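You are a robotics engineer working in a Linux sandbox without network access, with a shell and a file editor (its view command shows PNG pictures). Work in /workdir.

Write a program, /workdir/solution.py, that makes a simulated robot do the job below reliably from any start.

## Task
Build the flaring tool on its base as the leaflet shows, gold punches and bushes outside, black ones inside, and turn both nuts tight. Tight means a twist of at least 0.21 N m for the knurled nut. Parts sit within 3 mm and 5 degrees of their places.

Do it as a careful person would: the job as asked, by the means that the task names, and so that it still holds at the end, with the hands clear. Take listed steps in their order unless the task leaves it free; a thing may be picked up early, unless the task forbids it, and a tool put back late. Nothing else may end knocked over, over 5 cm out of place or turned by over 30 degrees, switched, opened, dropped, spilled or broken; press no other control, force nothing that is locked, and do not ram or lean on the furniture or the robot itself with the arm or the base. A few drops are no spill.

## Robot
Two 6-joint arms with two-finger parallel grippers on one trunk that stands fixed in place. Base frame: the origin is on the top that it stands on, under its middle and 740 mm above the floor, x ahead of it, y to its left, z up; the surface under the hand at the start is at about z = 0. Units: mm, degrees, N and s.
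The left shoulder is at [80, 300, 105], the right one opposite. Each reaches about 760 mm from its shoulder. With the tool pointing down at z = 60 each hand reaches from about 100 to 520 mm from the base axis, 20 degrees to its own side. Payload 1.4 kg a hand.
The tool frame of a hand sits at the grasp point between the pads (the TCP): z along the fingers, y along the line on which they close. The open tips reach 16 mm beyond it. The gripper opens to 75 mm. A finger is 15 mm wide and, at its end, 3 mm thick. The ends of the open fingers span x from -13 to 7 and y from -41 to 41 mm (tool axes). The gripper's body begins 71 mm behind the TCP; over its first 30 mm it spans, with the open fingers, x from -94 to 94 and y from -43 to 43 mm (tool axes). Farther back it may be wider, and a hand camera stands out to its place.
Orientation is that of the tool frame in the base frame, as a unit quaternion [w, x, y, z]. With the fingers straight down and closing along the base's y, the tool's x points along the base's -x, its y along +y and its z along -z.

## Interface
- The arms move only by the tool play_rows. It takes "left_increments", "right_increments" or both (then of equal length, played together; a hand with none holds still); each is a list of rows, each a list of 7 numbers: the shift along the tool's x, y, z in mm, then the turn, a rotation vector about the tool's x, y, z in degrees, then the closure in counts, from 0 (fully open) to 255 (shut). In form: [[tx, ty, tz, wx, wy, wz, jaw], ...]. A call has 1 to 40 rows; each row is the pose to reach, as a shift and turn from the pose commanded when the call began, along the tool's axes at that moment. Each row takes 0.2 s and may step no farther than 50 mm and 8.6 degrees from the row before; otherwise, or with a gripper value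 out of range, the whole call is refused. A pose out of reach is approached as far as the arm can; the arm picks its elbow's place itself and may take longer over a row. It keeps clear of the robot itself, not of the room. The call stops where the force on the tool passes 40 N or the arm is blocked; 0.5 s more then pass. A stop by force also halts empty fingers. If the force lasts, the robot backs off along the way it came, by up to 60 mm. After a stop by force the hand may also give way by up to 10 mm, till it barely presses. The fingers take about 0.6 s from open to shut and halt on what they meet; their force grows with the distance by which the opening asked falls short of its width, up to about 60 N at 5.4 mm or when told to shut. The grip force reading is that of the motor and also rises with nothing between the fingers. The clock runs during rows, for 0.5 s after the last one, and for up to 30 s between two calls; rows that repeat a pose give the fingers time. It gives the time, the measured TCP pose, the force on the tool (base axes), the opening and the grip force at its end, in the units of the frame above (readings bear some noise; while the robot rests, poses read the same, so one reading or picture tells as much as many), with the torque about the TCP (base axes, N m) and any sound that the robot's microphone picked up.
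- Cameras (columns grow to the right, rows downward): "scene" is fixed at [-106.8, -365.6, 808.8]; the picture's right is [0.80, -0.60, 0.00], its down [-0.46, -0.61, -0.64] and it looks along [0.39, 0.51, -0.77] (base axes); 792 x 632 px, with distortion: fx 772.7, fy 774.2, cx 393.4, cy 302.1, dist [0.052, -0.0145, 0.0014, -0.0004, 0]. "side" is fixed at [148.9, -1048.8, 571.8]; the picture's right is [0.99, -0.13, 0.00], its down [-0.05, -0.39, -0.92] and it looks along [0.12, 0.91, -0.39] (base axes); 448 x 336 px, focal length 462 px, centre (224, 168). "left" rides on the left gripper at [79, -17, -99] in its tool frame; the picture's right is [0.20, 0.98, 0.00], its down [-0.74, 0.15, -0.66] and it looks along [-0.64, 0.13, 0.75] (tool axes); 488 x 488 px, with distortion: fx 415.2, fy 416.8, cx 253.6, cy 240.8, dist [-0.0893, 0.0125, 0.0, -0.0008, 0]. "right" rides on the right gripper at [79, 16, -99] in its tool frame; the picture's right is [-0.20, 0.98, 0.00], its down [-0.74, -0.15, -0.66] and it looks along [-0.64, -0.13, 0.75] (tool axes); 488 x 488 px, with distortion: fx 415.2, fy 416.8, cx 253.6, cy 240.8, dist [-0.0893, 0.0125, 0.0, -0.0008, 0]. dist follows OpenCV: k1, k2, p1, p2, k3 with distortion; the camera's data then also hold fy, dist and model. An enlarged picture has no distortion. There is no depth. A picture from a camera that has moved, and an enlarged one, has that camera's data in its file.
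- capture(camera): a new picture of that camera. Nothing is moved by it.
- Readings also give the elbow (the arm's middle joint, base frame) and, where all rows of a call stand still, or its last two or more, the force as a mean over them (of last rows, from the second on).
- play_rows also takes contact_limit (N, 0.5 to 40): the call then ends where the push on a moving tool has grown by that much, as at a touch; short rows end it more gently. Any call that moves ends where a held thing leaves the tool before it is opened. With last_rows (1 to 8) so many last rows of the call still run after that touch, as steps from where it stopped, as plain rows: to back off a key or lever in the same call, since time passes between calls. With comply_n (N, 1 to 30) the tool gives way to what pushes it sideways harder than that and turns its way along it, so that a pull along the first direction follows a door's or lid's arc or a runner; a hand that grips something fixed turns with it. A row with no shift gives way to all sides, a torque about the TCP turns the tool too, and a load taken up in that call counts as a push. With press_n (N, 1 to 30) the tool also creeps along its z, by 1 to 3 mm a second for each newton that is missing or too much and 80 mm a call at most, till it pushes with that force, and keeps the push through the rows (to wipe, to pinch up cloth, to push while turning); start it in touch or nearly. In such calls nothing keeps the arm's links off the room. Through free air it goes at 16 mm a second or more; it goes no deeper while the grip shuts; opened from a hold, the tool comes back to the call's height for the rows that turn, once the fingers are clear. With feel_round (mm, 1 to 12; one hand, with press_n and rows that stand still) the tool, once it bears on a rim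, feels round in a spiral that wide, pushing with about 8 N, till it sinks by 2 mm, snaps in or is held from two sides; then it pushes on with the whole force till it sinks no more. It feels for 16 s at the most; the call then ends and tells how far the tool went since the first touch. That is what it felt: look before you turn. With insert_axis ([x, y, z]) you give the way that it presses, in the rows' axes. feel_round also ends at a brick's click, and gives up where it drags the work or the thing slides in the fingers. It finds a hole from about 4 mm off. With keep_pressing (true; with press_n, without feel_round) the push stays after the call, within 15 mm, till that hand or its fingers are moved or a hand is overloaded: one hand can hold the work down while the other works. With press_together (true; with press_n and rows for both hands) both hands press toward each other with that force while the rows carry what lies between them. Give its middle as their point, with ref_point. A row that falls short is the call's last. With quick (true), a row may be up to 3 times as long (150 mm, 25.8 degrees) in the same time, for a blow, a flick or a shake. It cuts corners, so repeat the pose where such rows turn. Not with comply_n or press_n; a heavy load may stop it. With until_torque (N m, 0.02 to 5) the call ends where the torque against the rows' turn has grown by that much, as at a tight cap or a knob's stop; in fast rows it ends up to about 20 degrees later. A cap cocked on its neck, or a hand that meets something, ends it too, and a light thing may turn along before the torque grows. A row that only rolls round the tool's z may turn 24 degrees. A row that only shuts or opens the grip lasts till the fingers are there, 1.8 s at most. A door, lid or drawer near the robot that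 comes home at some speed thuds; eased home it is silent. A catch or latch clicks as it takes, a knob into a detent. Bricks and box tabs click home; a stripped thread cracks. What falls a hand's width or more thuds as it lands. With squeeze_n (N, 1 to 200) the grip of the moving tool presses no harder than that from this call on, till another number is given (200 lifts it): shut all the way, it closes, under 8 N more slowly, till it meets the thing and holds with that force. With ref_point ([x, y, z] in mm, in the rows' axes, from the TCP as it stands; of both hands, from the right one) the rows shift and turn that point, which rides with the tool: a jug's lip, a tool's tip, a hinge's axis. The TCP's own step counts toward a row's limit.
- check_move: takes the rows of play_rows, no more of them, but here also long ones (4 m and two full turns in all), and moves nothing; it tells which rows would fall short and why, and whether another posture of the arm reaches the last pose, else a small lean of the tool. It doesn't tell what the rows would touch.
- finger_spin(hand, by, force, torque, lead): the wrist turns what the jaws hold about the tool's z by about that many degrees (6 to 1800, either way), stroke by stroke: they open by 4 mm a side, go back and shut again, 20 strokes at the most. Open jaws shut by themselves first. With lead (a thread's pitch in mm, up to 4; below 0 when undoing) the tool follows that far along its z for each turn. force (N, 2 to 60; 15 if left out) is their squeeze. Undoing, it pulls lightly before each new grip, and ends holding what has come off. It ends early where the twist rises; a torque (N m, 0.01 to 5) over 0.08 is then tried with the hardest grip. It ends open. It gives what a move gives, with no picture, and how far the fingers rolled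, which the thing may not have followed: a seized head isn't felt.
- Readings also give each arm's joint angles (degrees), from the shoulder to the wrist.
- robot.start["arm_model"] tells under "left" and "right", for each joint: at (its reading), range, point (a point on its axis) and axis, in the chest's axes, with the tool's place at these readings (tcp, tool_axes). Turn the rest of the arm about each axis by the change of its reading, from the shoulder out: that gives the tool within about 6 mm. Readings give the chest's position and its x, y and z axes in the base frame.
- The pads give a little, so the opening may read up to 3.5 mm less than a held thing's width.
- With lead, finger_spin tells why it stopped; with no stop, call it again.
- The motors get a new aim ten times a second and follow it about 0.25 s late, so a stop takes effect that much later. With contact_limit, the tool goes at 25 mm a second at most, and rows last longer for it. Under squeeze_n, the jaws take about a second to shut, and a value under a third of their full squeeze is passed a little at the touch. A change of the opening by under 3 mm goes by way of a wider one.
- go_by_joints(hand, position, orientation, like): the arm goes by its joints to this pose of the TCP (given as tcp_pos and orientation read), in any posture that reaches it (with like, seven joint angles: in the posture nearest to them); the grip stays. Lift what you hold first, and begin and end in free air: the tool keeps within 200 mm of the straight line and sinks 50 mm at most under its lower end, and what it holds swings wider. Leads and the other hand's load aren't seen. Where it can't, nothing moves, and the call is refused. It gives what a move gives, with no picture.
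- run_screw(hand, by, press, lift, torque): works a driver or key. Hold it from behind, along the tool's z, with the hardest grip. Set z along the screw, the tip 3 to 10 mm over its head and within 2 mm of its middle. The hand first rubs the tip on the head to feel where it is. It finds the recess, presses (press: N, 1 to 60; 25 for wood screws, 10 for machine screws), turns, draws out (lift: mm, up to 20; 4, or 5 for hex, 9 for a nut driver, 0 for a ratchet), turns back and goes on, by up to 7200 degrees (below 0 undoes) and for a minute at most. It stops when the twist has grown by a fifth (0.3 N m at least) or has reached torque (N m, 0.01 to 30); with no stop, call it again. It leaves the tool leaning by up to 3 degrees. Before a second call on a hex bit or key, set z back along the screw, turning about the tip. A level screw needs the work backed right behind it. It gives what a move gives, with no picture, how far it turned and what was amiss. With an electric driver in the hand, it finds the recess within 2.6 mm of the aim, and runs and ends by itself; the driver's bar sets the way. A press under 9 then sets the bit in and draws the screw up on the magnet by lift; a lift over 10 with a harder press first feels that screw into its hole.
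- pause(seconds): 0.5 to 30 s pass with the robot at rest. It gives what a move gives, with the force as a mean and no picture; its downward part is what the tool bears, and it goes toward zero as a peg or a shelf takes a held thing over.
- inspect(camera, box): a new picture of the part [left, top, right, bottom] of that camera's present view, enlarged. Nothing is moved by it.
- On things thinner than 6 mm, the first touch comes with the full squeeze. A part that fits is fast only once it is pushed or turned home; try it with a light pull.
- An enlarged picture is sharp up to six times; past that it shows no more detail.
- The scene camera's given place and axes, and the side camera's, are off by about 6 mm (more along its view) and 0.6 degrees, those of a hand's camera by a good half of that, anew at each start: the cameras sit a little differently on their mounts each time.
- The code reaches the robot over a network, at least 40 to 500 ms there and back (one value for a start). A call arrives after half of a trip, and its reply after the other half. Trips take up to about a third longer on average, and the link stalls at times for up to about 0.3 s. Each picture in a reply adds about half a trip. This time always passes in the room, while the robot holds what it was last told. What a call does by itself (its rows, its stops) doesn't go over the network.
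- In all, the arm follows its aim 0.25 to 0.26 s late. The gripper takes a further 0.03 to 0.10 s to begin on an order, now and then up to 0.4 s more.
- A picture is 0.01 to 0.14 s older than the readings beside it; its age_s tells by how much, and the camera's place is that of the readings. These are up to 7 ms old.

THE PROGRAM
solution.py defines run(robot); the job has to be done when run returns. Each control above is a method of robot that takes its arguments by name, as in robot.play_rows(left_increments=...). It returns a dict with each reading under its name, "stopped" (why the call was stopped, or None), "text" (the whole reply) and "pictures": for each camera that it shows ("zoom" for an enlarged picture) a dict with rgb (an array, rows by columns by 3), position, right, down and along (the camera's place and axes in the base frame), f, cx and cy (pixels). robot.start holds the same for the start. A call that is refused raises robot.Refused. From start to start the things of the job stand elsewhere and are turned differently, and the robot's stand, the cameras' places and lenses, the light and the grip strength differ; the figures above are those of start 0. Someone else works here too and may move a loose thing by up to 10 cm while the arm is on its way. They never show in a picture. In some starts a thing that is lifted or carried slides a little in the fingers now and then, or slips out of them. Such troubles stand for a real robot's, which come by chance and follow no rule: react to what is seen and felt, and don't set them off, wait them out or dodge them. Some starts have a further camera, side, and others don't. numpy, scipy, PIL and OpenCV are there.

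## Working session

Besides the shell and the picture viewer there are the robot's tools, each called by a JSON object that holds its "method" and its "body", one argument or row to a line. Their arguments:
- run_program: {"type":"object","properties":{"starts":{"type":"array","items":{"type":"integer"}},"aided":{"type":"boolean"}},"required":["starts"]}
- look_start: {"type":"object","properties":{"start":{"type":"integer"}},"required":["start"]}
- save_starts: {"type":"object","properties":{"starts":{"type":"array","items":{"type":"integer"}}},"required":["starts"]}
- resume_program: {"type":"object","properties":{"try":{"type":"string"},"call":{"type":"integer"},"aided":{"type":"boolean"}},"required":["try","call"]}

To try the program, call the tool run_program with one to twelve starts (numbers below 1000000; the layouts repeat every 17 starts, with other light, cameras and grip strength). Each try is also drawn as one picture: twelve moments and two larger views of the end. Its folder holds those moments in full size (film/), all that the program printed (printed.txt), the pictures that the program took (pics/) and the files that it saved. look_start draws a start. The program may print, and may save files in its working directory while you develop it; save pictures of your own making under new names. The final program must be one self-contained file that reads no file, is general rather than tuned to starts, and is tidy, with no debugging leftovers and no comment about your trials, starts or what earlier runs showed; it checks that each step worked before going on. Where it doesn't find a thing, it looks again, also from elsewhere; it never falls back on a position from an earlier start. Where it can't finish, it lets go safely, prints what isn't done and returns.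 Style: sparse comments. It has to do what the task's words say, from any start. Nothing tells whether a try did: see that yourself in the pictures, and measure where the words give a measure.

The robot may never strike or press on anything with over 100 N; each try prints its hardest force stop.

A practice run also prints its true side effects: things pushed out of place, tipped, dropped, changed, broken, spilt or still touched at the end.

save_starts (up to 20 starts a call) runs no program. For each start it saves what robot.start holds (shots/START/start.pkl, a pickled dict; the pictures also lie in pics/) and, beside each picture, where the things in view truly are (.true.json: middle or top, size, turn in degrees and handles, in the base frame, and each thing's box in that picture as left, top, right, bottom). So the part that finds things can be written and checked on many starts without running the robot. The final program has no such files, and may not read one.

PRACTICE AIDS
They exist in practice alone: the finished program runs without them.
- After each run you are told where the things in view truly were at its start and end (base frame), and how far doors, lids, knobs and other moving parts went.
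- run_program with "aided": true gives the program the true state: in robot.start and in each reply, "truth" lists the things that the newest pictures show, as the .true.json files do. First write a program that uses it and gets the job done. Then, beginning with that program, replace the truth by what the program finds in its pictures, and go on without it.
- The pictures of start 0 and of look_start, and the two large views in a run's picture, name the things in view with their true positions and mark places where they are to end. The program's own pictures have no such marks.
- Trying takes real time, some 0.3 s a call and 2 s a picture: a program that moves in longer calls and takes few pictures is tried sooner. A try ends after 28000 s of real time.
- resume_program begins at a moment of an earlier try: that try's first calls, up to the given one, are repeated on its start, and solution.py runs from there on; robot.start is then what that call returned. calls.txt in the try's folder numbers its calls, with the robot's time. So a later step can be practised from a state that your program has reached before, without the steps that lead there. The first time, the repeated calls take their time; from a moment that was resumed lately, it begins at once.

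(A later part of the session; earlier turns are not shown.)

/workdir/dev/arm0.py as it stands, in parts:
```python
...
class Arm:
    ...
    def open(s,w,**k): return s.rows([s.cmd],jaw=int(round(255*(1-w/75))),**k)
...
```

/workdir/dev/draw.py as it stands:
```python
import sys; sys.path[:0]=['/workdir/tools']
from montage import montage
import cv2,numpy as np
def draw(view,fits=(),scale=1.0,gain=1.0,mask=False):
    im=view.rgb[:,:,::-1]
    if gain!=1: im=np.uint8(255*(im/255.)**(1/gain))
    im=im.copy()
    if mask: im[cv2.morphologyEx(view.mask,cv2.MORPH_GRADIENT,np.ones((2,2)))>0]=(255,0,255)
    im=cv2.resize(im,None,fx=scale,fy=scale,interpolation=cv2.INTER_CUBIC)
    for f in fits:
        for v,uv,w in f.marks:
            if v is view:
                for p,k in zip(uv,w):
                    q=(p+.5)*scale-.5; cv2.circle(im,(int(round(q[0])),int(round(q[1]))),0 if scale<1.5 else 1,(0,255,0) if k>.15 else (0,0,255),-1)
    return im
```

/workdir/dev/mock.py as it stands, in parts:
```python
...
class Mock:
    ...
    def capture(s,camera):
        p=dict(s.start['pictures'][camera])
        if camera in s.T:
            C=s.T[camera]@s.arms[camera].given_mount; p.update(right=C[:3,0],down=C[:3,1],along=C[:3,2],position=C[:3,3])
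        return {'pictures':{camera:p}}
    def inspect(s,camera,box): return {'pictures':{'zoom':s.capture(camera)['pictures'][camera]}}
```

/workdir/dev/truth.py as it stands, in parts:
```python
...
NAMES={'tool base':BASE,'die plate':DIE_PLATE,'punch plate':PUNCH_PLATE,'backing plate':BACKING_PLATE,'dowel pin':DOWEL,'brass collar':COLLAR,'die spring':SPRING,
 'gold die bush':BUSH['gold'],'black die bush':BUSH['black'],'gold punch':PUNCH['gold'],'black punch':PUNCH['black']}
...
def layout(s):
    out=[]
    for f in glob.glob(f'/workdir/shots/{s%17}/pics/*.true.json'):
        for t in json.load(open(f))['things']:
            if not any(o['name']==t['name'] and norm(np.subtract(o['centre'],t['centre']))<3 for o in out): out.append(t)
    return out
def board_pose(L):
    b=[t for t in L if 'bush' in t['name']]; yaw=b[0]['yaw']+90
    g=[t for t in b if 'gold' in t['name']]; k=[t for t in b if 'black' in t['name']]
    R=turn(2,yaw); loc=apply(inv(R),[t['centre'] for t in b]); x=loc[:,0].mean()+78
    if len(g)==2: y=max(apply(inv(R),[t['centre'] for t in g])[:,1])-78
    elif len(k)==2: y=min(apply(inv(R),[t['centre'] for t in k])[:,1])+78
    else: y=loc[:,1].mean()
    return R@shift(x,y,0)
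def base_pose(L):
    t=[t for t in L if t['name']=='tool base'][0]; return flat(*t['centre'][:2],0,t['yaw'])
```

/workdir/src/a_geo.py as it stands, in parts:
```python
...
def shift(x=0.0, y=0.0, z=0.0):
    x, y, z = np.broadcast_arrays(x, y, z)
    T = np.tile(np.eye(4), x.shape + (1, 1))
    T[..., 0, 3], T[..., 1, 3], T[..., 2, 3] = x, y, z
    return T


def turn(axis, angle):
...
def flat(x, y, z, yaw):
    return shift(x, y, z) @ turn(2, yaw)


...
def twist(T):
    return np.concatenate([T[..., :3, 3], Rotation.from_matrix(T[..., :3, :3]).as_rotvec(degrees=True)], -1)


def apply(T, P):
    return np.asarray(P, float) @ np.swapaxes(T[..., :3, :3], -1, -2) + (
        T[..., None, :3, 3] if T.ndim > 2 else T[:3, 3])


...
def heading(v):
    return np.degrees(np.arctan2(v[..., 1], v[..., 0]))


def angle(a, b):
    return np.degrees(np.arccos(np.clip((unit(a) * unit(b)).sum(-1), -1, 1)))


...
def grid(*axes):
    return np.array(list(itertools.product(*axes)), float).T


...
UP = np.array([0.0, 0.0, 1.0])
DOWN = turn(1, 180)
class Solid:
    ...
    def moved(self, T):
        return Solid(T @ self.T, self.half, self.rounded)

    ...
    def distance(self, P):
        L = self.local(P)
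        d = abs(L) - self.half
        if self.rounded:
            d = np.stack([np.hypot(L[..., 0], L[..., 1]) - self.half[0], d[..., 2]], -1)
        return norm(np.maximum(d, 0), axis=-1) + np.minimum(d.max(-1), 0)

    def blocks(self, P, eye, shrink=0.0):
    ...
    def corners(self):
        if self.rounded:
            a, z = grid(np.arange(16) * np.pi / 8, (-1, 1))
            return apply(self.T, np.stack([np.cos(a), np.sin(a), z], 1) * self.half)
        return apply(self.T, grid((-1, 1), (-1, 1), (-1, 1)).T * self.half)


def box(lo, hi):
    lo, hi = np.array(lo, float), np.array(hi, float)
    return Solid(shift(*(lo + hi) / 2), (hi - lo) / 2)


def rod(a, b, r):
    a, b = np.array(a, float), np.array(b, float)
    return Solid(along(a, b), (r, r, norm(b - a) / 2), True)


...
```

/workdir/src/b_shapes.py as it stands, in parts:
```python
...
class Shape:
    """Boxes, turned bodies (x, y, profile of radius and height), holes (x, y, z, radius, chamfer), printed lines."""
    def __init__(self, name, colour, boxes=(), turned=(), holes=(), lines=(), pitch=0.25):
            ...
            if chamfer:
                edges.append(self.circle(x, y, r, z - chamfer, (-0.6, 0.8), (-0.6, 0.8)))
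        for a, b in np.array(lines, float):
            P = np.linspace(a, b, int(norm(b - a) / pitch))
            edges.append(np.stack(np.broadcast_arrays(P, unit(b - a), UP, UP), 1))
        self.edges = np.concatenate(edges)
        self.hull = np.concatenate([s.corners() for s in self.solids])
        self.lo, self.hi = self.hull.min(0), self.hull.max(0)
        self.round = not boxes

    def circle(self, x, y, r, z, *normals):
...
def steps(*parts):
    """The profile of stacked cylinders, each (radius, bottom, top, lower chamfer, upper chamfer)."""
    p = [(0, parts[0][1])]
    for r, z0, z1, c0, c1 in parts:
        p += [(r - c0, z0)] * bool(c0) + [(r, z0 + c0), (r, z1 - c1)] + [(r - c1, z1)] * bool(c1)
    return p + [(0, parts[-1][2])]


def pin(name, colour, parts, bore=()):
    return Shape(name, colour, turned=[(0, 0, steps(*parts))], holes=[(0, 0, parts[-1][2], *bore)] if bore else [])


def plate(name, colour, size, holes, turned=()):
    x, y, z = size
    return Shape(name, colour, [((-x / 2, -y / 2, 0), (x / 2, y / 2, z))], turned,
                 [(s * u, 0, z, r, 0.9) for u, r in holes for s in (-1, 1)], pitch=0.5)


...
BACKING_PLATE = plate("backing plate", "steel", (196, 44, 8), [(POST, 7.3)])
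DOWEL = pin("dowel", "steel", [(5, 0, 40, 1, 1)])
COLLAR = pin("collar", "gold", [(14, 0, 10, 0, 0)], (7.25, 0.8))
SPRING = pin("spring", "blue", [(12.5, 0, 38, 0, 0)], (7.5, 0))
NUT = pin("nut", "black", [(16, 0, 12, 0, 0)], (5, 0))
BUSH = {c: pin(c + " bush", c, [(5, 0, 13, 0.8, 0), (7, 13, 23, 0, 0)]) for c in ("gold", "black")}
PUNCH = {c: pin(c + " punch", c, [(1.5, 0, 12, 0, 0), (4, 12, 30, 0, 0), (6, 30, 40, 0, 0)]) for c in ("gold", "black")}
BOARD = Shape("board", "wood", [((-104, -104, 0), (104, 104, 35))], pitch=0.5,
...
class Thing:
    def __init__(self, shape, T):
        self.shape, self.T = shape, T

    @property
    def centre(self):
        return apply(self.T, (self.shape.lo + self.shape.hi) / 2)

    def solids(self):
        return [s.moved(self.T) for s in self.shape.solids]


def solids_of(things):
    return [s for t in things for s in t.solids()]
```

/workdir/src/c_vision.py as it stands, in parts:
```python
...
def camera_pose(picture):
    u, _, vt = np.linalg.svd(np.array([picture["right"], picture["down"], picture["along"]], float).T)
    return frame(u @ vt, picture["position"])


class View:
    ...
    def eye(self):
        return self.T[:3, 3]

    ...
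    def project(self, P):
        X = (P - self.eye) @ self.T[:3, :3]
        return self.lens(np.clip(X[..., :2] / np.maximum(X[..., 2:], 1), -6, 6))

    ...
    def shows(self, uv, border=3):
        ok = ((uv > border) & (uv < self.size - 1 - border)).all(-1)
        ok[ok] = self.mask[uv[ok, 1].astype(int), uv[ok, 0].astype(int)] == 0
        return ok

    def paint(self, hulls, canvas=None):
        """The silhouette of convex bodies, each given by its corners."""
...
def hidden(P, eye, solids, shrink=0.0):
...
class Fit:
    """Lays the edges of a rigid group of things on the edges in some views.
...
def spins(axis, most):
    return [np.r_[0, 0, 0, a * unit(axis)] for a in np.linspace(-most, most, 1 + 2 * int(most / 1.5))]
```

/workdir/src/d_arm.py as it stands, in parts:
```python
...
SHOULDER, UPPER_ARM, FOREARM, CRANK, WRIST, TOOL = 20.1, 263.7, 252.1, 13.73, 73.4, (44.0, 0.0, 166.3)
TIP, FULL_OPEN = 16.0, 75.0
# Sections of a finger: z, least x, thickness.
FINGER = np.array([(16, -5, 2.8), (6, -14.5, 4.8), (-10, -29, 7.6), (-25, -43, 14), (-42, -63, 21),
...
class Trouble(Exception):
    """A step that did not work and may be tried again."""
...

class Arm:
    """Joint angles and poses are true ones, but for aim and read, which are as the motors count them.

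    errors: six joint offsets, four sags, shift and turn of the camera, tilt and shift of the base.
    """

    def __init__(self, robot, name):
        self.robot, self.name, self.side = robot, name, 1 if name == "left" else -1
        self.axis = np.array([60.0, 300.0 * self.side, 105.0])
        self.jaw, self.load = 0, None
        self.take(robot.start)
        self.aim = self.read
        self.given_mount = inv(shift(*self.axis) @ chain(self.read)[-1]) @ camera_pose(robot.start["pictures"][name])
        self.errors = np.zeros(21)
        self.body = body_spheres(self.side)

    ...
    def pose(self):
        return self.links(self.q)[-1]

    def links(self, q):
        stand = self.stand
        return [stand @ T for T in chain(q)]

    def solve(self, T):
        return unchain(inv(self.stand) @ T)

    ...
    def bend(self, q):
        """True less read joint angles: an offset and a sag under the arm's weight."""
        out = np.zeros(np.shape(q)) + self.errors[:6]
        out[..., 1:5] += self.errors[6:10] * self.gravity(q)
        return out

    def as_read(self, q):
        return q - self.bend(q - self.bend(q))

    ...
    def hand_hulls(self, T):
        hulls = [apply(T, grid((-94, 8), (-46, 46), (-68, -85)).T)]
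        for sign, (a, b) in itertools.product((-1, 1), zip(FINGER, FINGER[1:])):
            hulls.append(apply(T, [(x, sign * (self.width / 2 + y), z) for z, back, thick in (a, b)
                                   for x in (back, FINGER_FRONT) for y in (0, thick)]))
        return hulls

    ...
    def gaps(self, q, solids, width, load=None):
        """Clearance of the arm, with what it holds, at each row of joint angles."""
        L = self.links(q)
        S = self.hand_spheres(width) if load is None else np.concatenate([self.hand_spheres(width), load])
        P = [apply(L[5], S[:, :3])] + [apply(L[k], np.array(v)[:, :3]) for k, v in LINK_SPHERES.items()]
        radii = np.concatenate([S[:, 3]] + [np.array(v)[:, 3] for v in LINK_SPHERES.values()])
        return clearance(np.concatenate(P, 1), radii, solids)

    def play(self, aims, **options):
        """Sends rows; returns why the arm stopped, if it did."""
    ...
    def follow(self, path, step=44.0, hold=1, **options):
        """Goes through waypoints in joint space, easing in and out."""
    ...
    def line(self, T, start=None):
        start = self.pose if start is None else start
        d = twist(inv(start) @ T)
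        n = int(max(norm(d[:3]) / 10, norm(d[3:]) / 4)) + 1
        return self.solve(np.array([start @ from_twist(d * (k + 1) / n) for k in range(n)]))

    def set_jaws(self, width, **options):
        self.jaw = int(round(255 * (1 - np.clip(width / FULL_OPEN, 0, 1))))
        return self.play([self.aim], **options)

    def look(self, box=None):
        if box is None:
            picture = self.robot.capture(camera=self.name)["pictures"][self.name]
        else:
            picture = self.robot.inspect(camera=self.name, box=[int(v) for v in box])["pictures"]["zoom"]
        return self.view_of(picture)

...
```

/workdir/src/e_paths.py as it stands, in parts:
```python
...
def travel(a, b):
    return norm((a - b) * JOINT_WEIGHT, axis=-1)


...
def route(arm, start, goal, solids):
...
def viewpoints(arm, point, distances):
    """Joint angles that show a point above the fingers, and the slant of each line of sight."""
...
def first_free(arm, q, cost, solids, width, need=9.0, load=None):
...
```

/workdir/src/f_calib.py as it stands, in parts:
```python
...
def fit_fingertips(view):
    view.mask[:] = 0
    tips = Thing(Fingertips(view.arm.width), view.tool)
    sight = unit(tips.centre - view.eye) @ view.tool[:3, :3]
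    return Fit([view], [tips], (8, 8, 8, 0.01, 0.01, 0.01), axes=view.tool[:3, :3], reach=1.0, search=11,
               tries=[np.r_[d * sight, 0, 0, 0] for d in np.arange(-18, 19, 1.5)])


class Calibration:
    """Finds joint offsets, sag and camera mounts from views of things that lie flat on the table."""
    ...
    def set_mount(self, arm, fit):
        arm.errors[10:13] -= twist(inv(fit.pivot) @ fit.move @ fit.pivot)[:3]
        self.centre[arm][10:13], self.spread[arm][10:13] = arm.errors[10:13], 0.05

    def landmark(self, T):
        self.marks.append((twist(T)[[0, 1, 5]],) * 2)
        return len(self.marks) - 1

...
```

```bash
cd /workdir && cat $(ls -d runs/* | tail -1)/log.txt
```

```text
pose 300 120 150 3.549288639886271
 hold [ 2.  -2.4  2.7] [ 2.  -2.4  2.7] [ 2.  -2.4  2.7] [ 2.  -2.4  2.7] [ 2.  -2.4  2.7] [ 2.  -2.3  2.7] [ 2.  -2.3  2.7]
 down [-1.4 -1.   0.7] [-1.4 -0.1  0.6] [-1.4 -0.3 -0.3] [-1.5 -0.2 -0.1] [-1.2 -0.8 -0.1] [-1.5 -1.  -0.6] [-1.7 -0.9  0.1] [-1.3 -0.8  0.1]
 side [-1.1 -0.4  0.3] [-0.8 -0.9  0.4] [-0.5 -0.9  0.1] [-0.5  0.1  0.1] [-1.  -0.4  0.1] [-0.9 -0.4  0. ]
 updown [ 0.4 -0.8  1. ] [-1.4 -0.1 -0.2] [ 0.9 -1.3 -1.5] [-0.9 -0.5 -0.2] [ 0.6 -1.4 -1. ] [-0.2  0.2 -0.8]
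pose 250 0 150 9.357019740383805
 hold [-0.7  0.7 -0.4] [-0.7  0.6 -0.4] [-0.7  0.6 -0.4] [-0.7  0.6 -0.3] [-0.8  0.6 -0.3] [-0.8  0.5 -0.3] [-0.8  0.5 -0.3]
 down [-0.4  0.9 -0.1] [ 0.1  1.  -1.1] [-0.5  1.2 -0.8] [-0.2  0.9 -0.1] [-1.   1.  -0.6] [-0.1  1.   0.6] [-0.2  0.8 -0.8] [-0.7  0.3 -1. ]
 side [-1.5  0.5 -1. ] [-0.2  0.5 -1. ] [ 0.6  0.2 -0.9] [ 0.5  1.  -0.7] [ 0.1  0.5 -0.6] [-0.4  0.9 -1.6]
 updown [ 0.1 -0.3 -0.9] [-0.1  1.3 -0.4] [ 0.9 -0.1  0.2] [-0.5  0.9 -0.2] [ 0.7 -0.  -1.7] [-0.3  0.9 -0.5]
pose 330 330 150 5.263233841330091
 hold [ 1.8 -0.6 -0.3] [ 1.8 -0.6 -0.3] [ 1.8 -0.6 -0.3] [ 1.7 -0.6 -0.3] [ 1.7 -0.6 -0.3] [ 1.7 -0.6 -0.3] [ 1.6 -0.6 -0.3]
 down [-0.4 -0.2 -0. ] [-0.9 -0.3  0.2] [-1.1 -0.5  0.4] [-1.7 -0.6  1.2] [-1.4 -0.9  0.1] [-1.4 -0.8 -0.1] [-1.5 -0.5 -0.2] [-1.3 -0.1  0.2]
 side [-1.1 -0.7 -0.3] [-1.1 -1.2 -0. ] [-0.5 -1.  -1.1] [-1.2 -0.5 -1.2] [-1.3 -0.9 -0.7] [-0.8 -0.4 -0.7]
 updown [ 0.9 -1.2 -0.7] [-0.9 -1.4 -1.6] [ 0.6 -1.2 -0.2] [-0.8 -1.2  0. ] [ 0.6 -0.3  0.3] [ 0.  -0.1  0.6]
pose 380 100 150 30.446594081219516
 hold [ 0.5  3.7 -2.1] [ 0.6  3.6 -2.1] [ 0.6  3.6 -2. ] [ 0.6  3.6 -2. ] [ 0.7  3.6 -2. ] [ 0.7  3.6 -2. ] [ 0.7  3.6 -2. ]
 down [ 0.1  1.9 -0.4] [-0.1  1.   0.9] [-0.7  0.6 -0.3] [-1.4 -0.2  0. ] [-1.8  0.  -0. ] [-1.2 -0.3  0.1] [-1.8  0.1  0.4] [-1.2 -0.3  1.2]
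 side [-1.7 -0.4  0.4] [-1.5 -0.1 -0.3] [-1.6  0.  -2. ] [-1.4 -0.1 -1.2] [-0.3 -0.6  0.1] [-0.7  0.1 -0.8]
 updown [ 1.5 -1.1  1.1] [-1.1  0.2 -1.6] [ 0.6 -1.1  0. ] [-1.6 -1.1 -0.5] [-0.1 -1.7 -1. ] [-2.  -0.3 -0. ]
```

```bash
cd /workdir && cat > solution.py <<'EOF'
import sys; sys.path.insert(0,'/workdir/dev')
from truth import *
import os,time
def run(robot):
    out=open('log.txt','w')
    a=Arm(robot,'left')
    def err(T): 
        d=a.pose[:3,3]-T[:3,3]; return d.round(1)
    poses=((300,120,150,0,0),(250,0,150,60,10),(330,330,150,-60,0),(380,100,150,-30,-25))
    for hold in (3,6,10,16):
        e=[]
        for (x,y,z,yaw,tilt) in poses:
            T=flat(x,y,z,yaw)@DOWN@turn(1,tilt)
            a.follow([a.solve(T)],hold=hold); e.append(err(T))
        print('fast hold',hold,*e,file=out)
    for (x,y,z,yaw,tilt) in poses:
        T=flat(x,y,z,yaw)@DOWN@turn(1,tilt)
        a.follow([a.solve(T)],hold=1); e=[err(T)]
        for k in range(5):
            T=shift(z=-0.2)@T; a.play([a.solve(T)]*5); e.append(err(T))
        print(' nudge',*e,file=out)
        for step,hold in ((1,0),(3,3),(3,8)):
            e=[]
            for d in (-12,12,-12,12):
                T=shift(z=d)@T; a.follow(a.line(T),step=step,hold=hold); e.append(err(T))
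            print(' downup',step,hold,*e,file=out,flush=True)
        e=[]; C=T.copy()
        for k in range(6):
            C=shift(*-(a.pose[:3,3]-T[:3,3])*0.7)@C; a.play([a.solve(C)]*2); e.append(err(T))
        print(' loop',*e,(C-T)[:3,3].round(1),file=out,flush=True)
EOF
```

```text
(no output)
```

{"method": "run_program", "body": {
  "starts": [1]
}}

```text
start 1: the program ran to its end; ended at 278 s after 112 calls; force stops 0; side effects: none; picture: runs/016_start1/film.png
truly, at the start (base frame, mm): tool base middle [467.0, -111.0, 58.0], turned -120.0 degrees; die plate middle [336.0, -173.0, 7.0], turned 95.0 degrees; punch plate middle [165.0, -409.0, 13.0], turned -106.0 degrees; backing plate middle [393.0, -467.0, 26.0], turned -112.0 degrees; gold die bush middle [317.0, 208.0, 34.0], turned -90.0 degrees; gold punch middle [224.0, 9.0, 5.0], turned 161.0 degrees; black die bush middle [317.0, 104.0, 34.0], turned -90.0 degrees; black punch middle [192.0, 135.0, 5.0], turned 92.0 degrees; black die bush middle [317.0, 52.0, 34.0], turned -90.0 degrees; black punch middle [134.0, -6.0, 5.0], turned 150.0 degrees; gold die bush middle [317.0, 156.0, 34.0], turned -90.0 degrees; gold punch middle [493.0, 312.0, 5.0], turned 143.0 degrees; dowel pin middle [267.0, 268.0, 20.0], turned 91.0 degrees; brass collar middle [421.0, 156.0, 40.0], turned -90.0 degrees; die spring middle [473.0, 156.0, 54.0], turned -90.0 degrees; dowel pin middle [263.0, 59.0, 20.0], turned -21.0 degrees
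truly, at the end (base frame, mm): tool base middle [467.0, -111.0, 58.0], turned -120.0 degrees; die plate middle [336.0, -173.0, 7.0], turned 95.0 degrees; punch plate middle [165.0, -409.0, 13.0], turned -106.0 degrees; backing plate middle [393.0, -467.0, 26.0], turned -112.0 degrees; gold die bush middle [317.0, 208.0, 34.0], turned -90.0 degrees; gold punch middle [224.0, 9.0, 5.0], turned 161.0 degrees; black die bush middle [317.0, 104.0, 34.0], turned -90.0 degrees; black punch middle [192.0, 135.0, 5.0], turned 92.0 degrees; black die bush middle [317.0, 52.0, 34.0], turned -90.0 degrees; black punch middle [134.0, -6.0, 5.0], turned 150.0 degrees; gold die bush middle [317.0, 156.0, 34.0], turned -90.0 degrees; gold punch middle [493.0, 312.0, 5.0], turned 143.0 degrees; dowel pin middle [267.0, 268.0, 20.0], turned 91.0 degrees; brass collar middle [421.0, 156.0, 40.0], turned -90.0 degrees; die spring middle [473.0, 156.0, 54.0], turned -90.0 degrees; dowel pin middle [263.0, 59.0, 20.0], turned -21.0 degrees
```

```bash
cd /workdir && cat $(ls -d runs/* | tail -1)/log.txt
```

```text
fast hold 3 [ 2.  -2.4  2.7] [ 1.4  2.7 -0.9] [ 2.7  0.4 -1.1] [ 0.  -1.7 -1.7]
fast hold 6 [1.8 0.2 0.7] [ 0.5  0.1 -0.2] [-0.7 -0.1 -0.2] [-1.2 -1.3 -3.5]
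fast hold 10 [ 1.  -0.1 -0.7] [ 0.9  1.3 -1.2] [-0.5  0.2 -0.6] [-2.8  0.3 -0.7]
fast hold 16 [ 0.1  0.2 -1.1] [-0.2  1.6 -2. ] [ 1.9 -2.6  0.1] [-0.6 -2.   1.9]
 nudge [1.  0.3 1.5] [0.3 0.4 0.7] [0.6 0.6 0.4] [0.5 0.6 0.6] [0.5 0.6 0.8] [0.5 0.6 1. ]
 downup 1 0 [-0.4  1.  -0.5] [ 0.   0.5 -0.6] [-0.2  1.7 -0.7] [1.4 0.3 0.1]
 downup 3 3 [-0.2  1.1 -0.3] [ 0.4  0.5 -0.6] [-0.7  1.5  0.2] [ 0.   0.2 -0.3]
 downup 3 8 [-0.7  1.4  0.8] [ 1.3 -0.   1.3] [-1.1  0.8 -0.7] [-0.1 -0.6 -0.1]
 loop [ 0.  -0.4 -0.1] [ 0.8  0.1 -0.3] [-0.5 -0.3  0.2] [-0.1  0.5  0.2] [-0.1  0.5  0.2] [-0.3  0.5 -0.1] [-0.   0.1 -0.1]
 nudge [ 0.7  2.1 -0.5] [ 0.8  1.6 -0. ] [ 0.4  1.2 -0. ] [ 0.2  1.3 -0.3] [ 0.1  1.3 -0.1] [0.1 1.3 0.1]
 downup 1 0 [-0.3  1.2 -0.1] [-0.3 -0.2 -0.7] [-0.9  0.7  0.6] [ 0.  -1.  -0.7]
 downup 3 3 [-0.2  0.3  0.7] [ 0.4 -0.8  1. ] [-1.1  0.7  0.3] [ 0.9 -0.  -1.1]
 downup 3 8 [-0.6 -0.2  0.1] [ 0.6 -1.1  0.4] [-0.6  0.5 -0.3] [-0.6  0.  -0.9]
 loop [ 0.1 -0.8  0.9] [ 0.2 -0.6  0.8] [-0.4  0.2 -0.3] [-0.4  0.2 -0.3] [ 0.7  0.6 -0.4] [ 0.6 -0.3  0.7] [0.3 0.3 0.1]
 nudge [ 1.7 -1.5 -0.3] [ 0.9 -1.7  0.3] [ 0.8 -1.7  0.5] [ 0.7 -0.7  0.4] [-0.4  0.1 -0.7] [-0.1 -0.3 -0.2]
 downup 1 0 [-0.8 -0.3 -0. ] [ 1.6  1.2 -0.8] [-0.9  0.8  0.7] [ 1.4 -0.2  0.3]
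 downup 3 3 [-0.5  0.2  0.4] [ 0.9 -0.1  0.3] [-0.4 -1.3 -0.1] [ 0.7 -0.5 -0.5]
 downup 3 8 [-0.2 -0.8  1.5] [0.5 0.  0.1] [-1.3  0.1  0.9] [ 1.4 -0.2  0.6]
 loop [-0.2  0.  -0.4] [-0.4  0.2 -0.1] [-0.5  0.2 -0.1] [0.4 0.  0.1] [0.8 0.  0.9] [0.7 0.2 1. ] [-1.  -0.1 -0.7]
 nudge [-2.   0.1 -2.6] [-1.  -0.  -1.6] [-0.6 -0.1 -1.3] [-0.6 -0.1 -1.1] [-0.7 -0.1 -0.8] [-0.7 -0.1 -0.6]
 downup 1 0 [-1.   0.2  0.4] [ 0.5 -0.4 -0.1] [-1.1  0.8 -1. ] [ 1.1 -1.5  1.3]
 downup 3 3 [-0.5  0.5 -1. ] [ 1.2 -1.1  0.8] [-0.4 -0.1 -0.2] [-0.4 -0.2 -1.7]
 downup 3 8 [-0.8  0.5  0.3] [ 1.  -1.1  0.2] [-0.4  0.6  0.3] [ 0.4 -1.5 -0.6]
 loop [ 0.3 -0.7 -0.7] [-0.1 -0.  -0.2] [0.1 0.3 0.1] [0.1 0.3 0.2] [0.2 0.3 0.3] [-0.3 -0.3  0.1] [-0.7  0.9  0.6]
```

```bash
cd /workdir
python3 - <<'EOF'
import re
p='src/b_shapes.py'; s=open(p).read()
s=s.replace('''def pin(name, colour, parts, bore=()):
    return Shape(name, colour, turned=[(0, 0, steps(*parts))], holes=[(0, 0, parts[-1][2], *bore)] if bore else [])
''','''def pin(name, colour, parts, grip, bore=()):
    shape = Shape(name, colour, turned=[(0, 0, steps(*parts))], holes=[(0, 0, parts[-1][2], *bore)] if bore else [])
    shape.grip = grip
    shape.spheres = np.array([(0, 0, z, r + 0.5) for r, z0, z1, _, _ in parts if r < 8
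                              for z in np.linspace(z0 + r * 0.6, z1 - r * 0.6, 3)]
                             or [(*p, 1.5) for p in shape.hull[::2] * (0.95, 0.95, 1)])
    return shape
''')
s=s.replace('''    return Shape(name, colour, [((-x / 2, -y / 2, 0), (x / 2, y / 2, z))], turned,
                 [(s * u, 0, z, r, 0.9) for u, r in holes for s in (-1, 1)], pitch=0.5)
''','''    shape = Shape(name, colour, [((-x / 2, -y / 2, 0), (x / 2, y / 2, z))], turned,
                  [(s * u, 0, z, r, 0.9) for u, r in holes for s in (-1, 1)], pitch=0.5)
    shape.grip = z / 2
    shape.spheres = grid(np.linspace(3 - x / 2, x / 2 - 3, int(x / 10)), np.linspace(3 - y / 2, y / 2 - 3, 5),
                         [4.5], [5]).T
    return shape
''')
s=s.replace('[(5, 0, 40, 1, 1)])','[(5, 0, 40, 1, 1)], 32)').replace('[(14, 0, 10, 0, 0)], (7.25','[(14, 0, 10, 0, 0)], 5.5, (7.25').replace('[(12.5, 0, 38, 0, 0)], (7.5','[(12.5, 0, 38, 0, 0)], 27, (7.5').replace('[(16, 0, 12, 0, 0)], (5','[(16, 0, 12, 0, 0)], 6.5, (5')
s=s.replace('(7, 13, 23, 0, 0)])','(7, 13, 23, 0, 0)], 18.5)').replace('''(6, 30, 40, 0, 0)]) for c in ("gold", "black")}''','''(6, 30, 40, 0, 0)], 35)
         for c in ("gold", "black")}''')
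s=s.replace("        self.round = not boxes\n","        self.round, self.width = not boxes, 2 * self.hi[1]\n")
s=s.replace('''    def __init__(self, shape, T):
        self.shape, self.T = shape, T
''','''    def __init__(self, shape, T, on=None):
        self.shape, self.T, self.on = shape, T, on
''')
open(p,'w').write(s)
p='src/d_arm.py'; s=open(p).read()
s=s.replace('''    def set_jaws(self''','''    def slide(self, T, step=12.0, **options):
        return self.follow(self.line(T), step, 0, **options)

    def settle(self, T, within=0.5, tries=6):
        """Nudges the fingertips to a pose; the joints stick, so each nudge adds what is still missing."""
        goal = self.as_read(self.solve(T))
        nudge = np.zeros(6)
        for _ in range(tries):
            miss = norm((apply(self.pose, TIPS) - apply(T, TIPS)) * (1, 1, 0.6))
            if miss < within:
                break
            if miss > 8 or abs(goal + nudge - self.aim).max() > 3:
                self.slide(T, 5)
            else:
                nudge = np.clip(nudge + 0.6 * (goal - self.read), -0.8, 0.8)
                self.play([goal + nudge] * 2)

    def set_jaws(self''')
s=s.replace("TIP, FULL_OPEN = 16.0, 75.0","TIP, FULL_OPEN = 16.0, 75.0\nTIPS = np.array([0, 0, TIP])")
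open(p,'w').write(s)
EOF
cat > src/h_plan.py <<'EOF'
from g_find import *


# ---------------------------------------------------------------- choosing holds

def holds(shape):
    """Poses that a part may have in the tool frame, and a cost for each."""
    if shape.round:
        lean, depth, offset, roll = grid(np.arange(-70, 71, 5), (3, 7, 11, 13), [0], [0])
    else:
        lean, depth, offset, roll = grid(np.arange(-35, 36, 5), (7, 10.5, 13), (-30, -15, 0, 15, 30), (-10, -5, 0, 5, 10))
    G = shift(z=depth) @ turn(1, lean) @ turn(0, roll) @ DOWN @ shift(-offset, 0, -shape.grip)
    return G, 0.4 * depth + 4 * (depth > 12) + 0.012 * offset ** 2 + 2.5 * abs(roll) + 0.05 * abs(lean)


def twins(shape, T):
    """Poses in which a part looks the same and the jaws could close on it about level."""
    if not shape.round:
        return T @ turn(2, [0, 180])
    if abs(T[2, 2]) > 0.94:
        return T @ turn(2, np.arange(0, 360, 15))
    out = T @ turn(2, heading(T[2, :2]) + (np.arange(-30, 31, 5) + [[0], [180]]).ravel())
    return np.concatenate([out, out @ shift(z=shape.hi[2]) @ DOWN]) if shape in (DOWEL, SPRING) else out


class Site:
    """The ways in which an arm can come straight down to a part at T, or set it there, with each hold.

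    The way down starts rise above T; the jaws may open at any of the heights in drops.
    """

    def __init__(self, arm, shape, G, T, rise, solids, gape, drops=(0,), screens=()):
        self.arm, self.width = arm, min(shape.width + gape, FULL_OPEN)
        self.solids = solids + Thing(shape, T).solids()
        poses = twins(shape, T)
        self.drop = np.repeat(drops, len(poses)).astype(float)
        self.poses = np.tile(poses, (len(drops), 1, 1))
        self.tool = self.poses @ inv(G)[:, None]
        self.rises = self.drop + (rise - self.drop) * np.array([0, 0.1, 0.25, 0.45, 0.7, 1])[:, None]
        slack = np.minimum(*[arm.slack(arm.solve(shift(z=z) @ self.tool)) for z in self.rises[[0, -1]]])
        tilt = angle(self.tool[..., :3, 2], -UP)
        roll = abs(90 - angle(self.tool[..., :3, 1], UP)) * shape.round
        eyes = (shift(z=rise) @ self.tool @ arm.mount)[..., :3, 3]
        blind = sum(s.blocks(T[:3, 3] + rise * UP, eyes, -4) for s in screens)
        cost = (40 / np.maximum(slack, 1) + 0.05 * tilt + 0.6 * roll + 0.5 * self.drop + 8 * blind
                + 0.3 * np.maximum(angle(eyes - T[:3, 3] - rise * UP, UP) - 65, 0))
        low = (shift(z=self.drop) @ self.tool)[..., 2, :]
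        on_table = low[..., 3] + TIP * low[..., 2] - 5 * abs(low[..., 0]) - self.width / 2 * abs(low[..., 1]) < 0.5
        self.cost = np.where((slack > 1.5) & ~on_table, cost, np.inf)

    def best(self, hold, limit=np.inf):
        order = np.argsort(self.cost[hold])
        order = order[self.cost[hold, order] < limit]
        for part in np.split(order, [4, 16]):
            for z in self.rises:
                if len(part):
                    q = self.arm.solve(shift(z=z[part]) @ self.tool[hold, part])
                    part = part[(self.arm.gaps(q, self.solids, self.width) > 0.5) & (self.arm.slack(q) > 1)]
            if len(part):
                return Stop(self, hold, part[0])
        return None


class Stop:
    def __init__(self, site, hold, k):
        self.cost, self.width, self.drop = site.cost[hold, k], site.width, site.drop[k]
        self.part, self.tool, self.rise = site.poses[k], site.tool[hold, k], site.rises[-1, k]


def best_pair(pick, place, hold_cost, limit=np.inf):
    """The cheapest hold that serves at both sites: its cost, its number and the two stops."""
    least = place.cost.min(1)
    bound = hold_cost + pick.cost.min(1) + least
    best = None
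    for hold in np.argsort(bound):
        if bound[hold] >= limit:
            break
        first = pick.best(hold, limit - hold_cost[hold] - least[hold])
        second = first and place.best(hold, limit - hold_cost[hold] - first.cost)
        if second:
            best = hold_cost[hold] + first.cost + second.cost, hold, first, second
            limit = best[0] - 2
    return best
EOF
cat > src/i_bench.py <<'EOF'
from h_plan import *


# ---------------------------------------------------------------- what is known of the table

FIXTURES = ([rod((0, 0, 0), (0, 0, 110), 58), rod((0, 0, 60), (-170, 0, 560), 30)]
            + [box((20, y - 105, 0), (100, y + 105, 5)) for y in (-300, 300)])


class Bench:
    def __init__(self, robot):
        self.robot = robot
        self.arms = [Arm(robot, "left"), Arm(robot, "right")]
        self.scene_pose = camera_pose(robot.start["pictures"]["scene"])
        self.things, self.walls, self.base = [], [], None

    def other(self, arm):
        return self.arms[arm is self.arms[0]]

    def room(self, *but):
        return FIXTURES + self.walls + solids_of(t for t in self.things if t not in but and t.on not in self.arms)

    def group(self, thing):
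        return [thing] + [t for t in self.things if t.on is thing]

    def relocate(self, thing, T):
        move = T @ inv(thing.T)
        for t in self.group(thing):
            t.T = move @ t.T

    def go(self, arm, q, hold=1):
        stopped = arm.follow(route(arm, arm.q, q, self.room() + self.other(arm).solids()), hold=hold)
        if stopped:
            raise Trouble("the %s arm was stopped: %s" % (arm.name, stopped))

    def park(self, arm):
        if travel(arm.q, arm.rest) > 6:
            self.go(arm, arm.rest)

    def choose_rest(self, arm):
        """The folded posture that hides least of the table from the scene camera."""
        P = grid(np.arange(120, 640, 20), np.arange(-520, 620, 20), [0]).T
        read, ranked = arm.read, []
        for yaw, fold in itertools.product((-25, 0, 25, 50), ((-35, 130, 66), (-15, 125, 55), (-35, 110, 80))):
            arm.read = np.array([yaw * arm.side, *fold, 0, 0.0])
            ranked.append((hidden(P, self.scene_pose[:3, 3], arm.solids()).sum() - 0.3 * yaw, list(arm.read)))
        arm.read, arm.rest = read, np.array(min(ranked)[1])

    def scene_view(self, box=None):
        if box is None:
            picture = self.robot.capture(camera="scene")["pictures"]["scene"]
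        else:
            picture = self.robot.inspect(camera="scene", box=[int(v) for v in box])["pictures"]["zoom"]
        view = View(picture, self.scene_pose)
        view.paint([s.corners() for s in FIXTURES + self.arms[0].solids() + self.arms[1].solids()], view.mask)
        return view
EOF
cat > dev/devrun.py <<'EOF'
"""dev only: logging of fits and moves, truth seeding"""
import sys,os,time,traceback; sys.path[:0]=['/workdir/dev','/workdir/src']
from truth import *
import c_vision
from draw import draw
np.set_printoptions(linewidth=200,suppress=True,precision=1)
LOG=open('log.txt','a'); T0=time.time(); N=[0]; ROBOT=[None]
def log(*a): print('%4d %4d'%(time.time()-T0,ROBOT[0].t if ROBOT[0] else 0),*a,file=LOG,flush=True)
class Spy:
    def __init__(s,r): s.r=r; s.start=r.start; s.Refused=r.Refused; s.t=0; s.n=0; ROBOT[0]=s; s.views=[]
    def __getattr__(s,k):
        f=getattr(s.r,k)
        def g(**kw):
            o=f(**kw); s.n+=1; s.t=o.get('time_s',s.t)
            if o.get('stopped'): log('   STOP',k,s.n,o['stopped'])
            if k=='finger_spin' or 'sound' in o.get('text','').lower() or any(w in o.get('text','') for w in('click','thud','crack','slid','left the')): log('   TEXT',s.n,' | '.join(l for l in o['text'].split('\n') if not l.startswith(('left_','right_','chest','time_s')))[:400])
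            return o
        return g
PEND=[]
def flush_pics():
    if not PEND: return
    views=[]
    for f in PEND:
        for m in f.marks:
            if not any(m[0] is v for v in views): views.append(m[0])
    for v in views:
        N[0]+=1; os.makedirs('fits',exist_ok=True)
        cv2.imwrite('fits/%04d.jpg'%v.__dict__.setdefault('number',N[0]),draw(v,PEND,1.5,mask=False),[1,85])
    PEND.clear()
_init=c_vision.Fit.__init__; _vinit=c_vision.View.__init__
def vinit(s,*a,**k):
    flush_pics(); _vinit(s,*a,**k); s.number=ROBOT[0].n if ROBOT[0] else 0
def init(s,views,things,*a,**k):
    _init(s,views,things,*a,**k)
    if not QUIET[0]:
        PEND.append(s)
        log('   fit#%d %-13s sup %.2f n %d'%(getattr(views[0],'number',0),getattr(things[0].shape,'name','tips'),s.support,s.count),twist(inv(s.pivot)@s.move@s.pivot),s.spread[:3].round(2))
QUIET=[False]
c_vision.Fit.__init__=init; c_vision.View.__init__=vinit
def start_number(): return int(os.getcwd().split('start')[-1].split('_')[0])
EOF
```

```text
(no output)
```

```bash
cd /workdir && cat > src/j_survey.py <<'EOF'
from i_bench import *


# ---------------------------------------------------------------- the first look round

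def calibrate(bench):
    """Each arm looks at the base and the board from several sides."""
    calibration = Calibration(bench.arms)
    marks = {thing: calibration.landmark(thing.T) for thing in (bench.base, bench.board)}
    for arm in bench.arms:
        visited, good = [], 0
        while good < 7 and len(visited) < 12:
            target = bench.board if arm.side > 0 and len(visited) % 3 != 2 else bench.base
            point = target.T[:3, 3] + 30 * UP
            q, eyes, slant = viewpoints(arm, point, (280, 340, 420))
            cost = 3 * np.maximum(slant - 45, 0) + 0.15 * travel(q, arm.q) + 0.1 * norm(eyes - point, axis=1)
            cost -= np.min([travel(q, v) for v in visited], 0) if visited else 0
            k = first_free(arm, q, cost, bench.room() + bench.other(arm).solids(), FULL_OPEN)
            if k is None:
                raise Trouble("the %s arm finds no place to look from" % arm.name)
            bench.go(arm, q[k], hold=3)
            if not visited:
                calibration.set_mount(arm, fit_fingertips(arm.look((110, 100, 400, 390))))
            visited.append(q[k])
            view, used = arm.look(), False
            for thing in sorted(marks, key=lambda t: t is not target):
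                arm.repose(view)
                if thing is target or view.shows(view.project(thing.centre[None]))[0]:
                    group = bench.group(thing)
                    search, spin = (55, 6) if good + used == 0 else (25, 3) if good < 4 else (10, 0)
                    fit = Fit([view], group, (15, 15, 15, 3, 3, 3), bench.room(*group), reach=6 if good < 3 else 4,
                              search=search, tries=spins(view.eye - thing.centre, spin))
                    if fit.support > 0.5 and fit.count > 150:
                        calibration.add(view, marks[thing], fit)
                        calibration.solve()
                        used = True
                        for t, mark in marks.items():
                            bench.relocate(t, calibration.pose(mark))
            good += used
        bench.park(arm)
EOF
python3 - <<'EOF'
p='/workdir/src/d_arm.py'; s=open(p).read()
s=s.replace('''        tool = self.pose
        view = View(picture, tool @ self.mount)
        view.arm, view.read, view.tool = self, self.read, tool
        view.mask = cv2.dilate(view.paint(self.hand_hulls(tool)), np.ones((3, 3)),
                               iterations=int(1 + view.f[0] / 200))
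        return view
''','''        view = View(picture)
        view.arm, view.read = self, self.read
        self.repose(view)
        view.mask = cv2.dilate(view.paint(self.hand_hulls(view.tool)), np.ones((3, 3)),
                               iterations=int(1 + view.f[0] / 200))
        return view

    def repose(self, view):
        view.tool = self.links(view.read + self.bend(view.read))[-1]
        view.T = view.tool @ self.mount
''')
open(p,'w').write(s)
EOF
cat > src/k_skills.py <<'EOF'
from j_survey import *


# ---------------------------------------------------------------- picking and placing

class Seat:
    """A part's place on the base. At each gate (a height of its underside) it meets something that it must pass."""

    def __init__(self, shape, x, z, gates, drops=(0,)):
        self.shape, self.T, self.gates, self.drops = shape, shift(x, 0, z), np.array(gates) - z, drops
        self.thing = None


def assembly_steps():
    def pair(shape, x, *rest):
        return [Seat(shape, s * x, *rest) for s in (-1, 1)]

    def four(shapes, *rest):
        return pair(shapes["black"], INNER, *rest) + pair(shapes["gold"], OUTER, *rest)

    posts = (POST_TOP, 101)
    return [pair(DOWEL, PIN, 6, [20]), [Seat(DIE_PLATE, 0, 20, [46], (0, 4, 8))], four(BUSH, 21, [34], (0, 3, 6)),
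            pair(COLLAR, POST, 20, posts, (0, 8, 20)), pair(SPRING, POST, 30, posts, (0, 10)),
            [Seat(PUNCH_PLATE, 0, 68, posts)], four(PUNCH, 52, [82, 70], (0, 3, 6, 10)),
            [Seat(BACKING_PLATE, 0, 92, posts)], pair(NUT, POST, POST_TOP, [POST_TOP])]


PICK_RISE, HOVER = 45, 10


def pick_site(bench, arm, thing, G):
    return Site(arm, thing.shape, G, thing.T, PICK_RISE, bench.room(thing), 12,
                screens=[s for s in bench.room(thing) if s.distance(thing.centre) < 70])


def seat_site(bench, arm, thing, seat, G):
    return Site(arm, seat.shape, G, bench.base.T @ seat.T, seat.gates[0] + HOVER, bench.room(thing), 8, seat.drops,
                bench.base.solids()[1:])


def plan_direct(bench, thing, seat):
    G, cost = holds(thing.shape)
    best = None
    for arm in bench.arms:
        pair = best_pair(pick_site(bench, arm, thing, G), seat_site(bench, arm, thing, seat, G), cost,
                         best[0] if best else np.inf)
        best = (pair[0], arm, pair[2], pair[3]) if pair else best
    return best


def refit(bench, thing, view, search=10.0):
    group = bench.group(thing)
    return Fit([view], group, (6, 6, 0.7, 0.7, 0.7, 5), bench.room(*group), reach=2.5, search=search)


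def fit_held(bench, arm, view, sigma):
    thing = arm.held
    thing.T = view.tool @ arm.grasp
    fit = Fit([view], [thing], sigma, bench.room(), axes=view.tool[:3, :3], reach=2.0)
    return fit


def pick(bench, arm, thing, stop):
    bench.park(bench.other(arm))
    arm.jaw = jaw_counts(stop.width)
    bench.go(arm, arm.solve(shift(z=stop.rise) @ stop.tool), hold=3)
    fit = refit(bench, thing, arm.look())
    thing.T, tool = fit.T, fit.move @ stop.tool
    arm.slide(shift(z=22) @ tool, 14)
    view = arm.look()
    fit = refit(bench, thing, view, 0)
    thing.T, tool = fit.T, fit.move @ tool
    if arm.slide(shift(z=1) @ tool, 5, contact_limit=16):
        raise Trouble("the fingers met something beside the %s" % thing.shape.name)
    arm.settle(tool, 0.7, 4)
    before = arm.pose
    arm.set_jaws(0)
    arm.play([arm.aim] * 2)
    log('  grip', arm.width, twist(inv(tool) @ before), twist(inv(tool) @ arm.pose))
    if abs(arm.width - thing.shape.width + 1.5) > 3.5:
        raise Trouble("the jaws did not close on the %s" % thing.shape.name)
    G = inv(stop.tool) @ stop.part
    slip = inv(arm.pose) @ tool
    arm.held, arm.grasp, thing.on = thing, shift(slip[0, 3], 0, slip[2, 3]) @ G, arm
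    arm.slide(shift(z=stop.rise) @ arm.pose, 10)
    fit = fit_held(bench, arm, arm.look(), (1, 0.3, 0.7, 0.7, 2, 0.7))
    arm.grasp = inv(arm.pose) @ fit.T
    arm.load = np.c_[apply(arm.grasp, thing.shape.spheres[:, :3]), thing.shape.spheres[:, 3]]


def sight(bench, arm):
    """Sees the held part and the base in one picture; gives how the base seems moved."""
    view = arm.look()
    fit = fit_held(bench, arm, view, (0.7, 0.3, 0.5, 0.5, 1.5, 0.5))
    arm.grasp = inv(view.tool) @ fit.T
    group = bench.group(bench.base)
    return Fit([view], group, (3, 3, 1, 0.3, 0.3, 1), bench.room(*group) + arm.held.solids(), reach=3).move


def place(bench, arm, seat):
    thing = arm.held
    stop = seat_site(bench, arm, thing, seat, arm.grasp[None]).best(0)
    if stop is None:
        raise Trouble("no way to set down the %s" % thing.shape.name)
    log('  place', stop.cost, stop.drop, arm.solve(stop.tool))
    move = np.eye(4)

    def tool(height):
        return move @ shift(z=height) @ stop.part @ inv(arm.grasp)

    def miss(height):
        return (arm.pose @ arm.grasp)[:3, 3] - (tool(height) @ arm.grasp)[:3, 3]

    bench.go(arm, arm.solve(tool(stop.rise)), hold=3)
    move = sight(bench, arm)
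    for gate in seat.gates:
        for attempt in range(4):
            arm.slide(tool(gate + 3), 4)
            if gate == seat.gates[0] or attempt:
                move = sight(bench, arm)
            arm.settle(tool(gate + 2), 0.45)
            log('  at gate', gate, miss(gate + 2))
            if seat.shape is NUT:
                return stop, move
            goal = max(gate - 7, stop.drop)
            stopped = arm.slide(tool(goal), 2.5, contact_limit=16)
            log('  probe', miss(goal), arm.reply[arm.name + '_contact_force'])
            if miss(goal)[2] < 3.5:
                break
        else:
            raise Trouble("the %s does not go in" % thing.shape.name)
    arm.slide(tool(stop.drop - 1), 5, contact_limit=14)
    log('  home', miss(stop.drop), arm.reply[arm.name + '_contact_force'])
    sight(bench, arm)
    arm.set_jaws(stop.width)
    thing.T, thing.on, arm.held, arm.load, seat.thing = bench.base.T @ seat.T, bench.base, None, None, thing
    arm.slide(shift(z=max(30, stop.rise - stop.drop)) @ arm.pose, 12)
    view = arm.look()
    group = [t for t in bench.group(bench.base) if t is not thing]
    move = Fit([view], group, (3, 3, 1, 0.3, 0.3, 1), thing.solids(), reach=3).move
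    Fit([view], [Thing(thing.shape, move @ thing.T)], (0.3, 0.3, 8, 0.5, 0.5, 0.5),
        [s.moved(move) for s in solids_of(group)], reach=2, search=12)
EOF
python3 - <<'EOF'
p='/workdir/src/d_arm.py'; s=open(p).read()
s=s.replace('''        self.jaw = int(round(255 * (1 - np.clip(width / FULL_OPEN, 0, 1))))
''','''        self.jaw = jaw_counts(width)
''')
s=s.replace('''class Arm:
''','''def jaw_counts(width):
    return int(round(255 * (1 - np.clip(width / FULL_OPEN, 0, 1))))


class Arm:
''')
s=s.replace("        self.jaw, self.load = 0, None\n","        self.jaw, self.held, self.grasp, self.load = 0, None, None, None\n")
open(p,'w').write(s)
EOF
cat >> dev/devrun.py <<'EOF'
import builtins; builtins.log=log
def seed(bench):
    from b_shapes import BOARD,BASE,RACK,Thing,BOARD_STOCK
    L=layout(start_number()); B=board_pose(L)
    bench.board=Thing(BOARD,B); bench.base=Thing(BASE,base_pose(L)); bench.things=[bench.board,bench.base]
    bench.things+=[Thing(sh,B@shift(x,y,z),bench.board) for sh,x,y,z in BOARD_STOCK]
    for t in L:
        sh=NAMES[t['name']]
        if sh in (DOWEL,DIE_PLATE,PUNCH_PLATE,BACKING_PLATE): bench.things.append(Thing(sh,flat(*t['centre'],t['yaw'])@shift(z=-sh.hi[2]/2)))
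        if sh is BACKING_PLATE:
            for s in (-1,1):
                T=flat(*t['centre'][:2],0,t['yaw'])@shift(y=90*s)
                if T[0,3]<t['centre'][0]: bench.things.append(Thing(RACK,T@turn(2,90)))
    bench.walls=[box((600,-400,0),(900,500,300)),box((-300,max(B[1,3]+340,500),0),(900,1200,900))]
EOF
cat > /tmp/tp.py <<'EOF'
import sys,os; os.makedirs('/tmp/x_start'+sys.argv[1],exist_ok=True); os.chdir('/tmp/x_start'+sys.argv[1]); sys.path[:0]=['/workdir/dev']
from devrun import *
from mock import Mock
from k_skills import *
b=Bench(Mock(start_number())); seed(b)
for step in assembly_steps():
    for seat in step:
        c=[t for t in b.things if t.shape is seat.shape and t.on is not b.base]
        if not c: continue
        t0=time.time(); p=plan_direct(b,c[0],seat)
        if p:
            G=inv(p[2].tool)@p[2].part
            print(seat.shape.name,round(p[0],1),p[1].name,'lean',round(float(angle(G[:3,2],-UP)*np.sign(G[0,2]))),'at',apply(G,(0,0,seat.shape.grip)),'drop',p[3].drop,round(p[2].cost,1),round(p[3].cost,1),round(time.time()-t0,2))
        else: print(seat.shape.name,'none',round(time.time()-t0,2))
        c[0].T=b.base.T@seat.T; c[0].on=b.base
EOF
for s in 0 16; do python3 /tmp/tp.py $s; done
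```

```text
dowel 6.0 left lean 5 at [0. 0. 3.] drop 0.0 2.1 2.4 0.16
dowel 4.9 left lean 0 at [0. 0. 3.] drop 0.0 2.1 1.6 0.08
die plate 15.0 left lean -20 at [ 0.  0. 13.] drop 0.0 2.7 2.2 0.19
black bush 8.5 left lean 0 at [ 0. -0. 11.] drop 0.0 2.3 1.9 0.2
black bush 13.3 left lean -5 at [-0. -0. 13.] drop 0.0 2.1 1.8 0.39
gold bush 13.5 left lean -10 at [ 0.  0. 13.] drop 0.0 2.0 1.8 0.4
gold bush 10.0 left lean 0 at [-0.  0. 11.] drop 3.0 2.3 3.2 0.23
collar 24.9 left lean -20 at [ 0. -0. 13.] drop 20.0 2.1 12.5 0.55
collar 19.2 left lean 20 at [-0.  0. 13.] drop 0.0 3.2 5.7 0.48
spring 7.3 left lean -20 at [0. 0. 3.] drop 0.0 2.4 2.7 0.09
spring 7.8 left lean -20 at [ 0. -0.  3.] drop 0.0 2.4 3.2 0.09
punch plate 11.0 left lean -10 at [ 0.   0.  10.5] drop 0.0 3.2 3.1 0.07
backing plate 35.1 right lean 10 at [0. 0. 7.] drop 0.0 2.5 4.8 0.08
nut 11.3 left lean -10 at [ 0.  0. 11.] drop 0.0 2.8 3.6 0.17
nut 12.3 left lean -10 at [-0.  0. 11.] drop 0.0 3.9 3.5 0.14
dowel 12.6 left lean -40 at [ 0. -0.  7.] drop 0.0 4.6 3.3 0.22
dowel 4.7 left lean 0 at [-0.  0.  3.] drop 0.0 1.9 1.6 0.07
die plate 13.4 right lean -10 at [-0.   0.  10.5] drop 8.0 2.3 6.5 0.16
black bush 8.6 left lean 0 at [ 0.  0. 11.] drop 0.0 2.3 2.0 0.18
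black bush 11.6 left lean 0 at [ 0.  0. 11.] drop 6.0 2.3 4.9 0.25
gold bush 8.8 left lean 0 at [-0. -0. 11.] drop 0.0 2.4 2.0 0.19
gold bush 8.5 left lean 0 at [-0.  0. 11.] drop 0.0 2.3 1.8 0.17
collar 20.1 left lean 15 at [-0.  0. 13.] drop 0.0 3.0 7.1 0.46
collar 17.1 left lean 15 at [-0.  0. 13.] drop 0.0 3.1 4.1 0.48
spring 7.4 left lean -20 at [-0. -0.  3.] drop 0.0 2.4 2.7 0.09
spring 7.4 left lean -20 at [-0.  0.  3.] drop 0.0 2.5 2.7 0.09
punch plate 11.0 right lean -25 at [-0.  0.  7.] drop 0.0 3.7 3.2 0.06
backing plate 65.7 right lean -22 at [ 0.  0. 13.] drop 0.0 3.2 27.3 0.37
nut 11.6 left lean -10 at [ 0.  0. 11.] drop 0.0 3.1 3.6 0.16
nut 12.6 left lean -10 at [ 0.  0. 11.] drop 0.0 4.6 3.1 0.15
```

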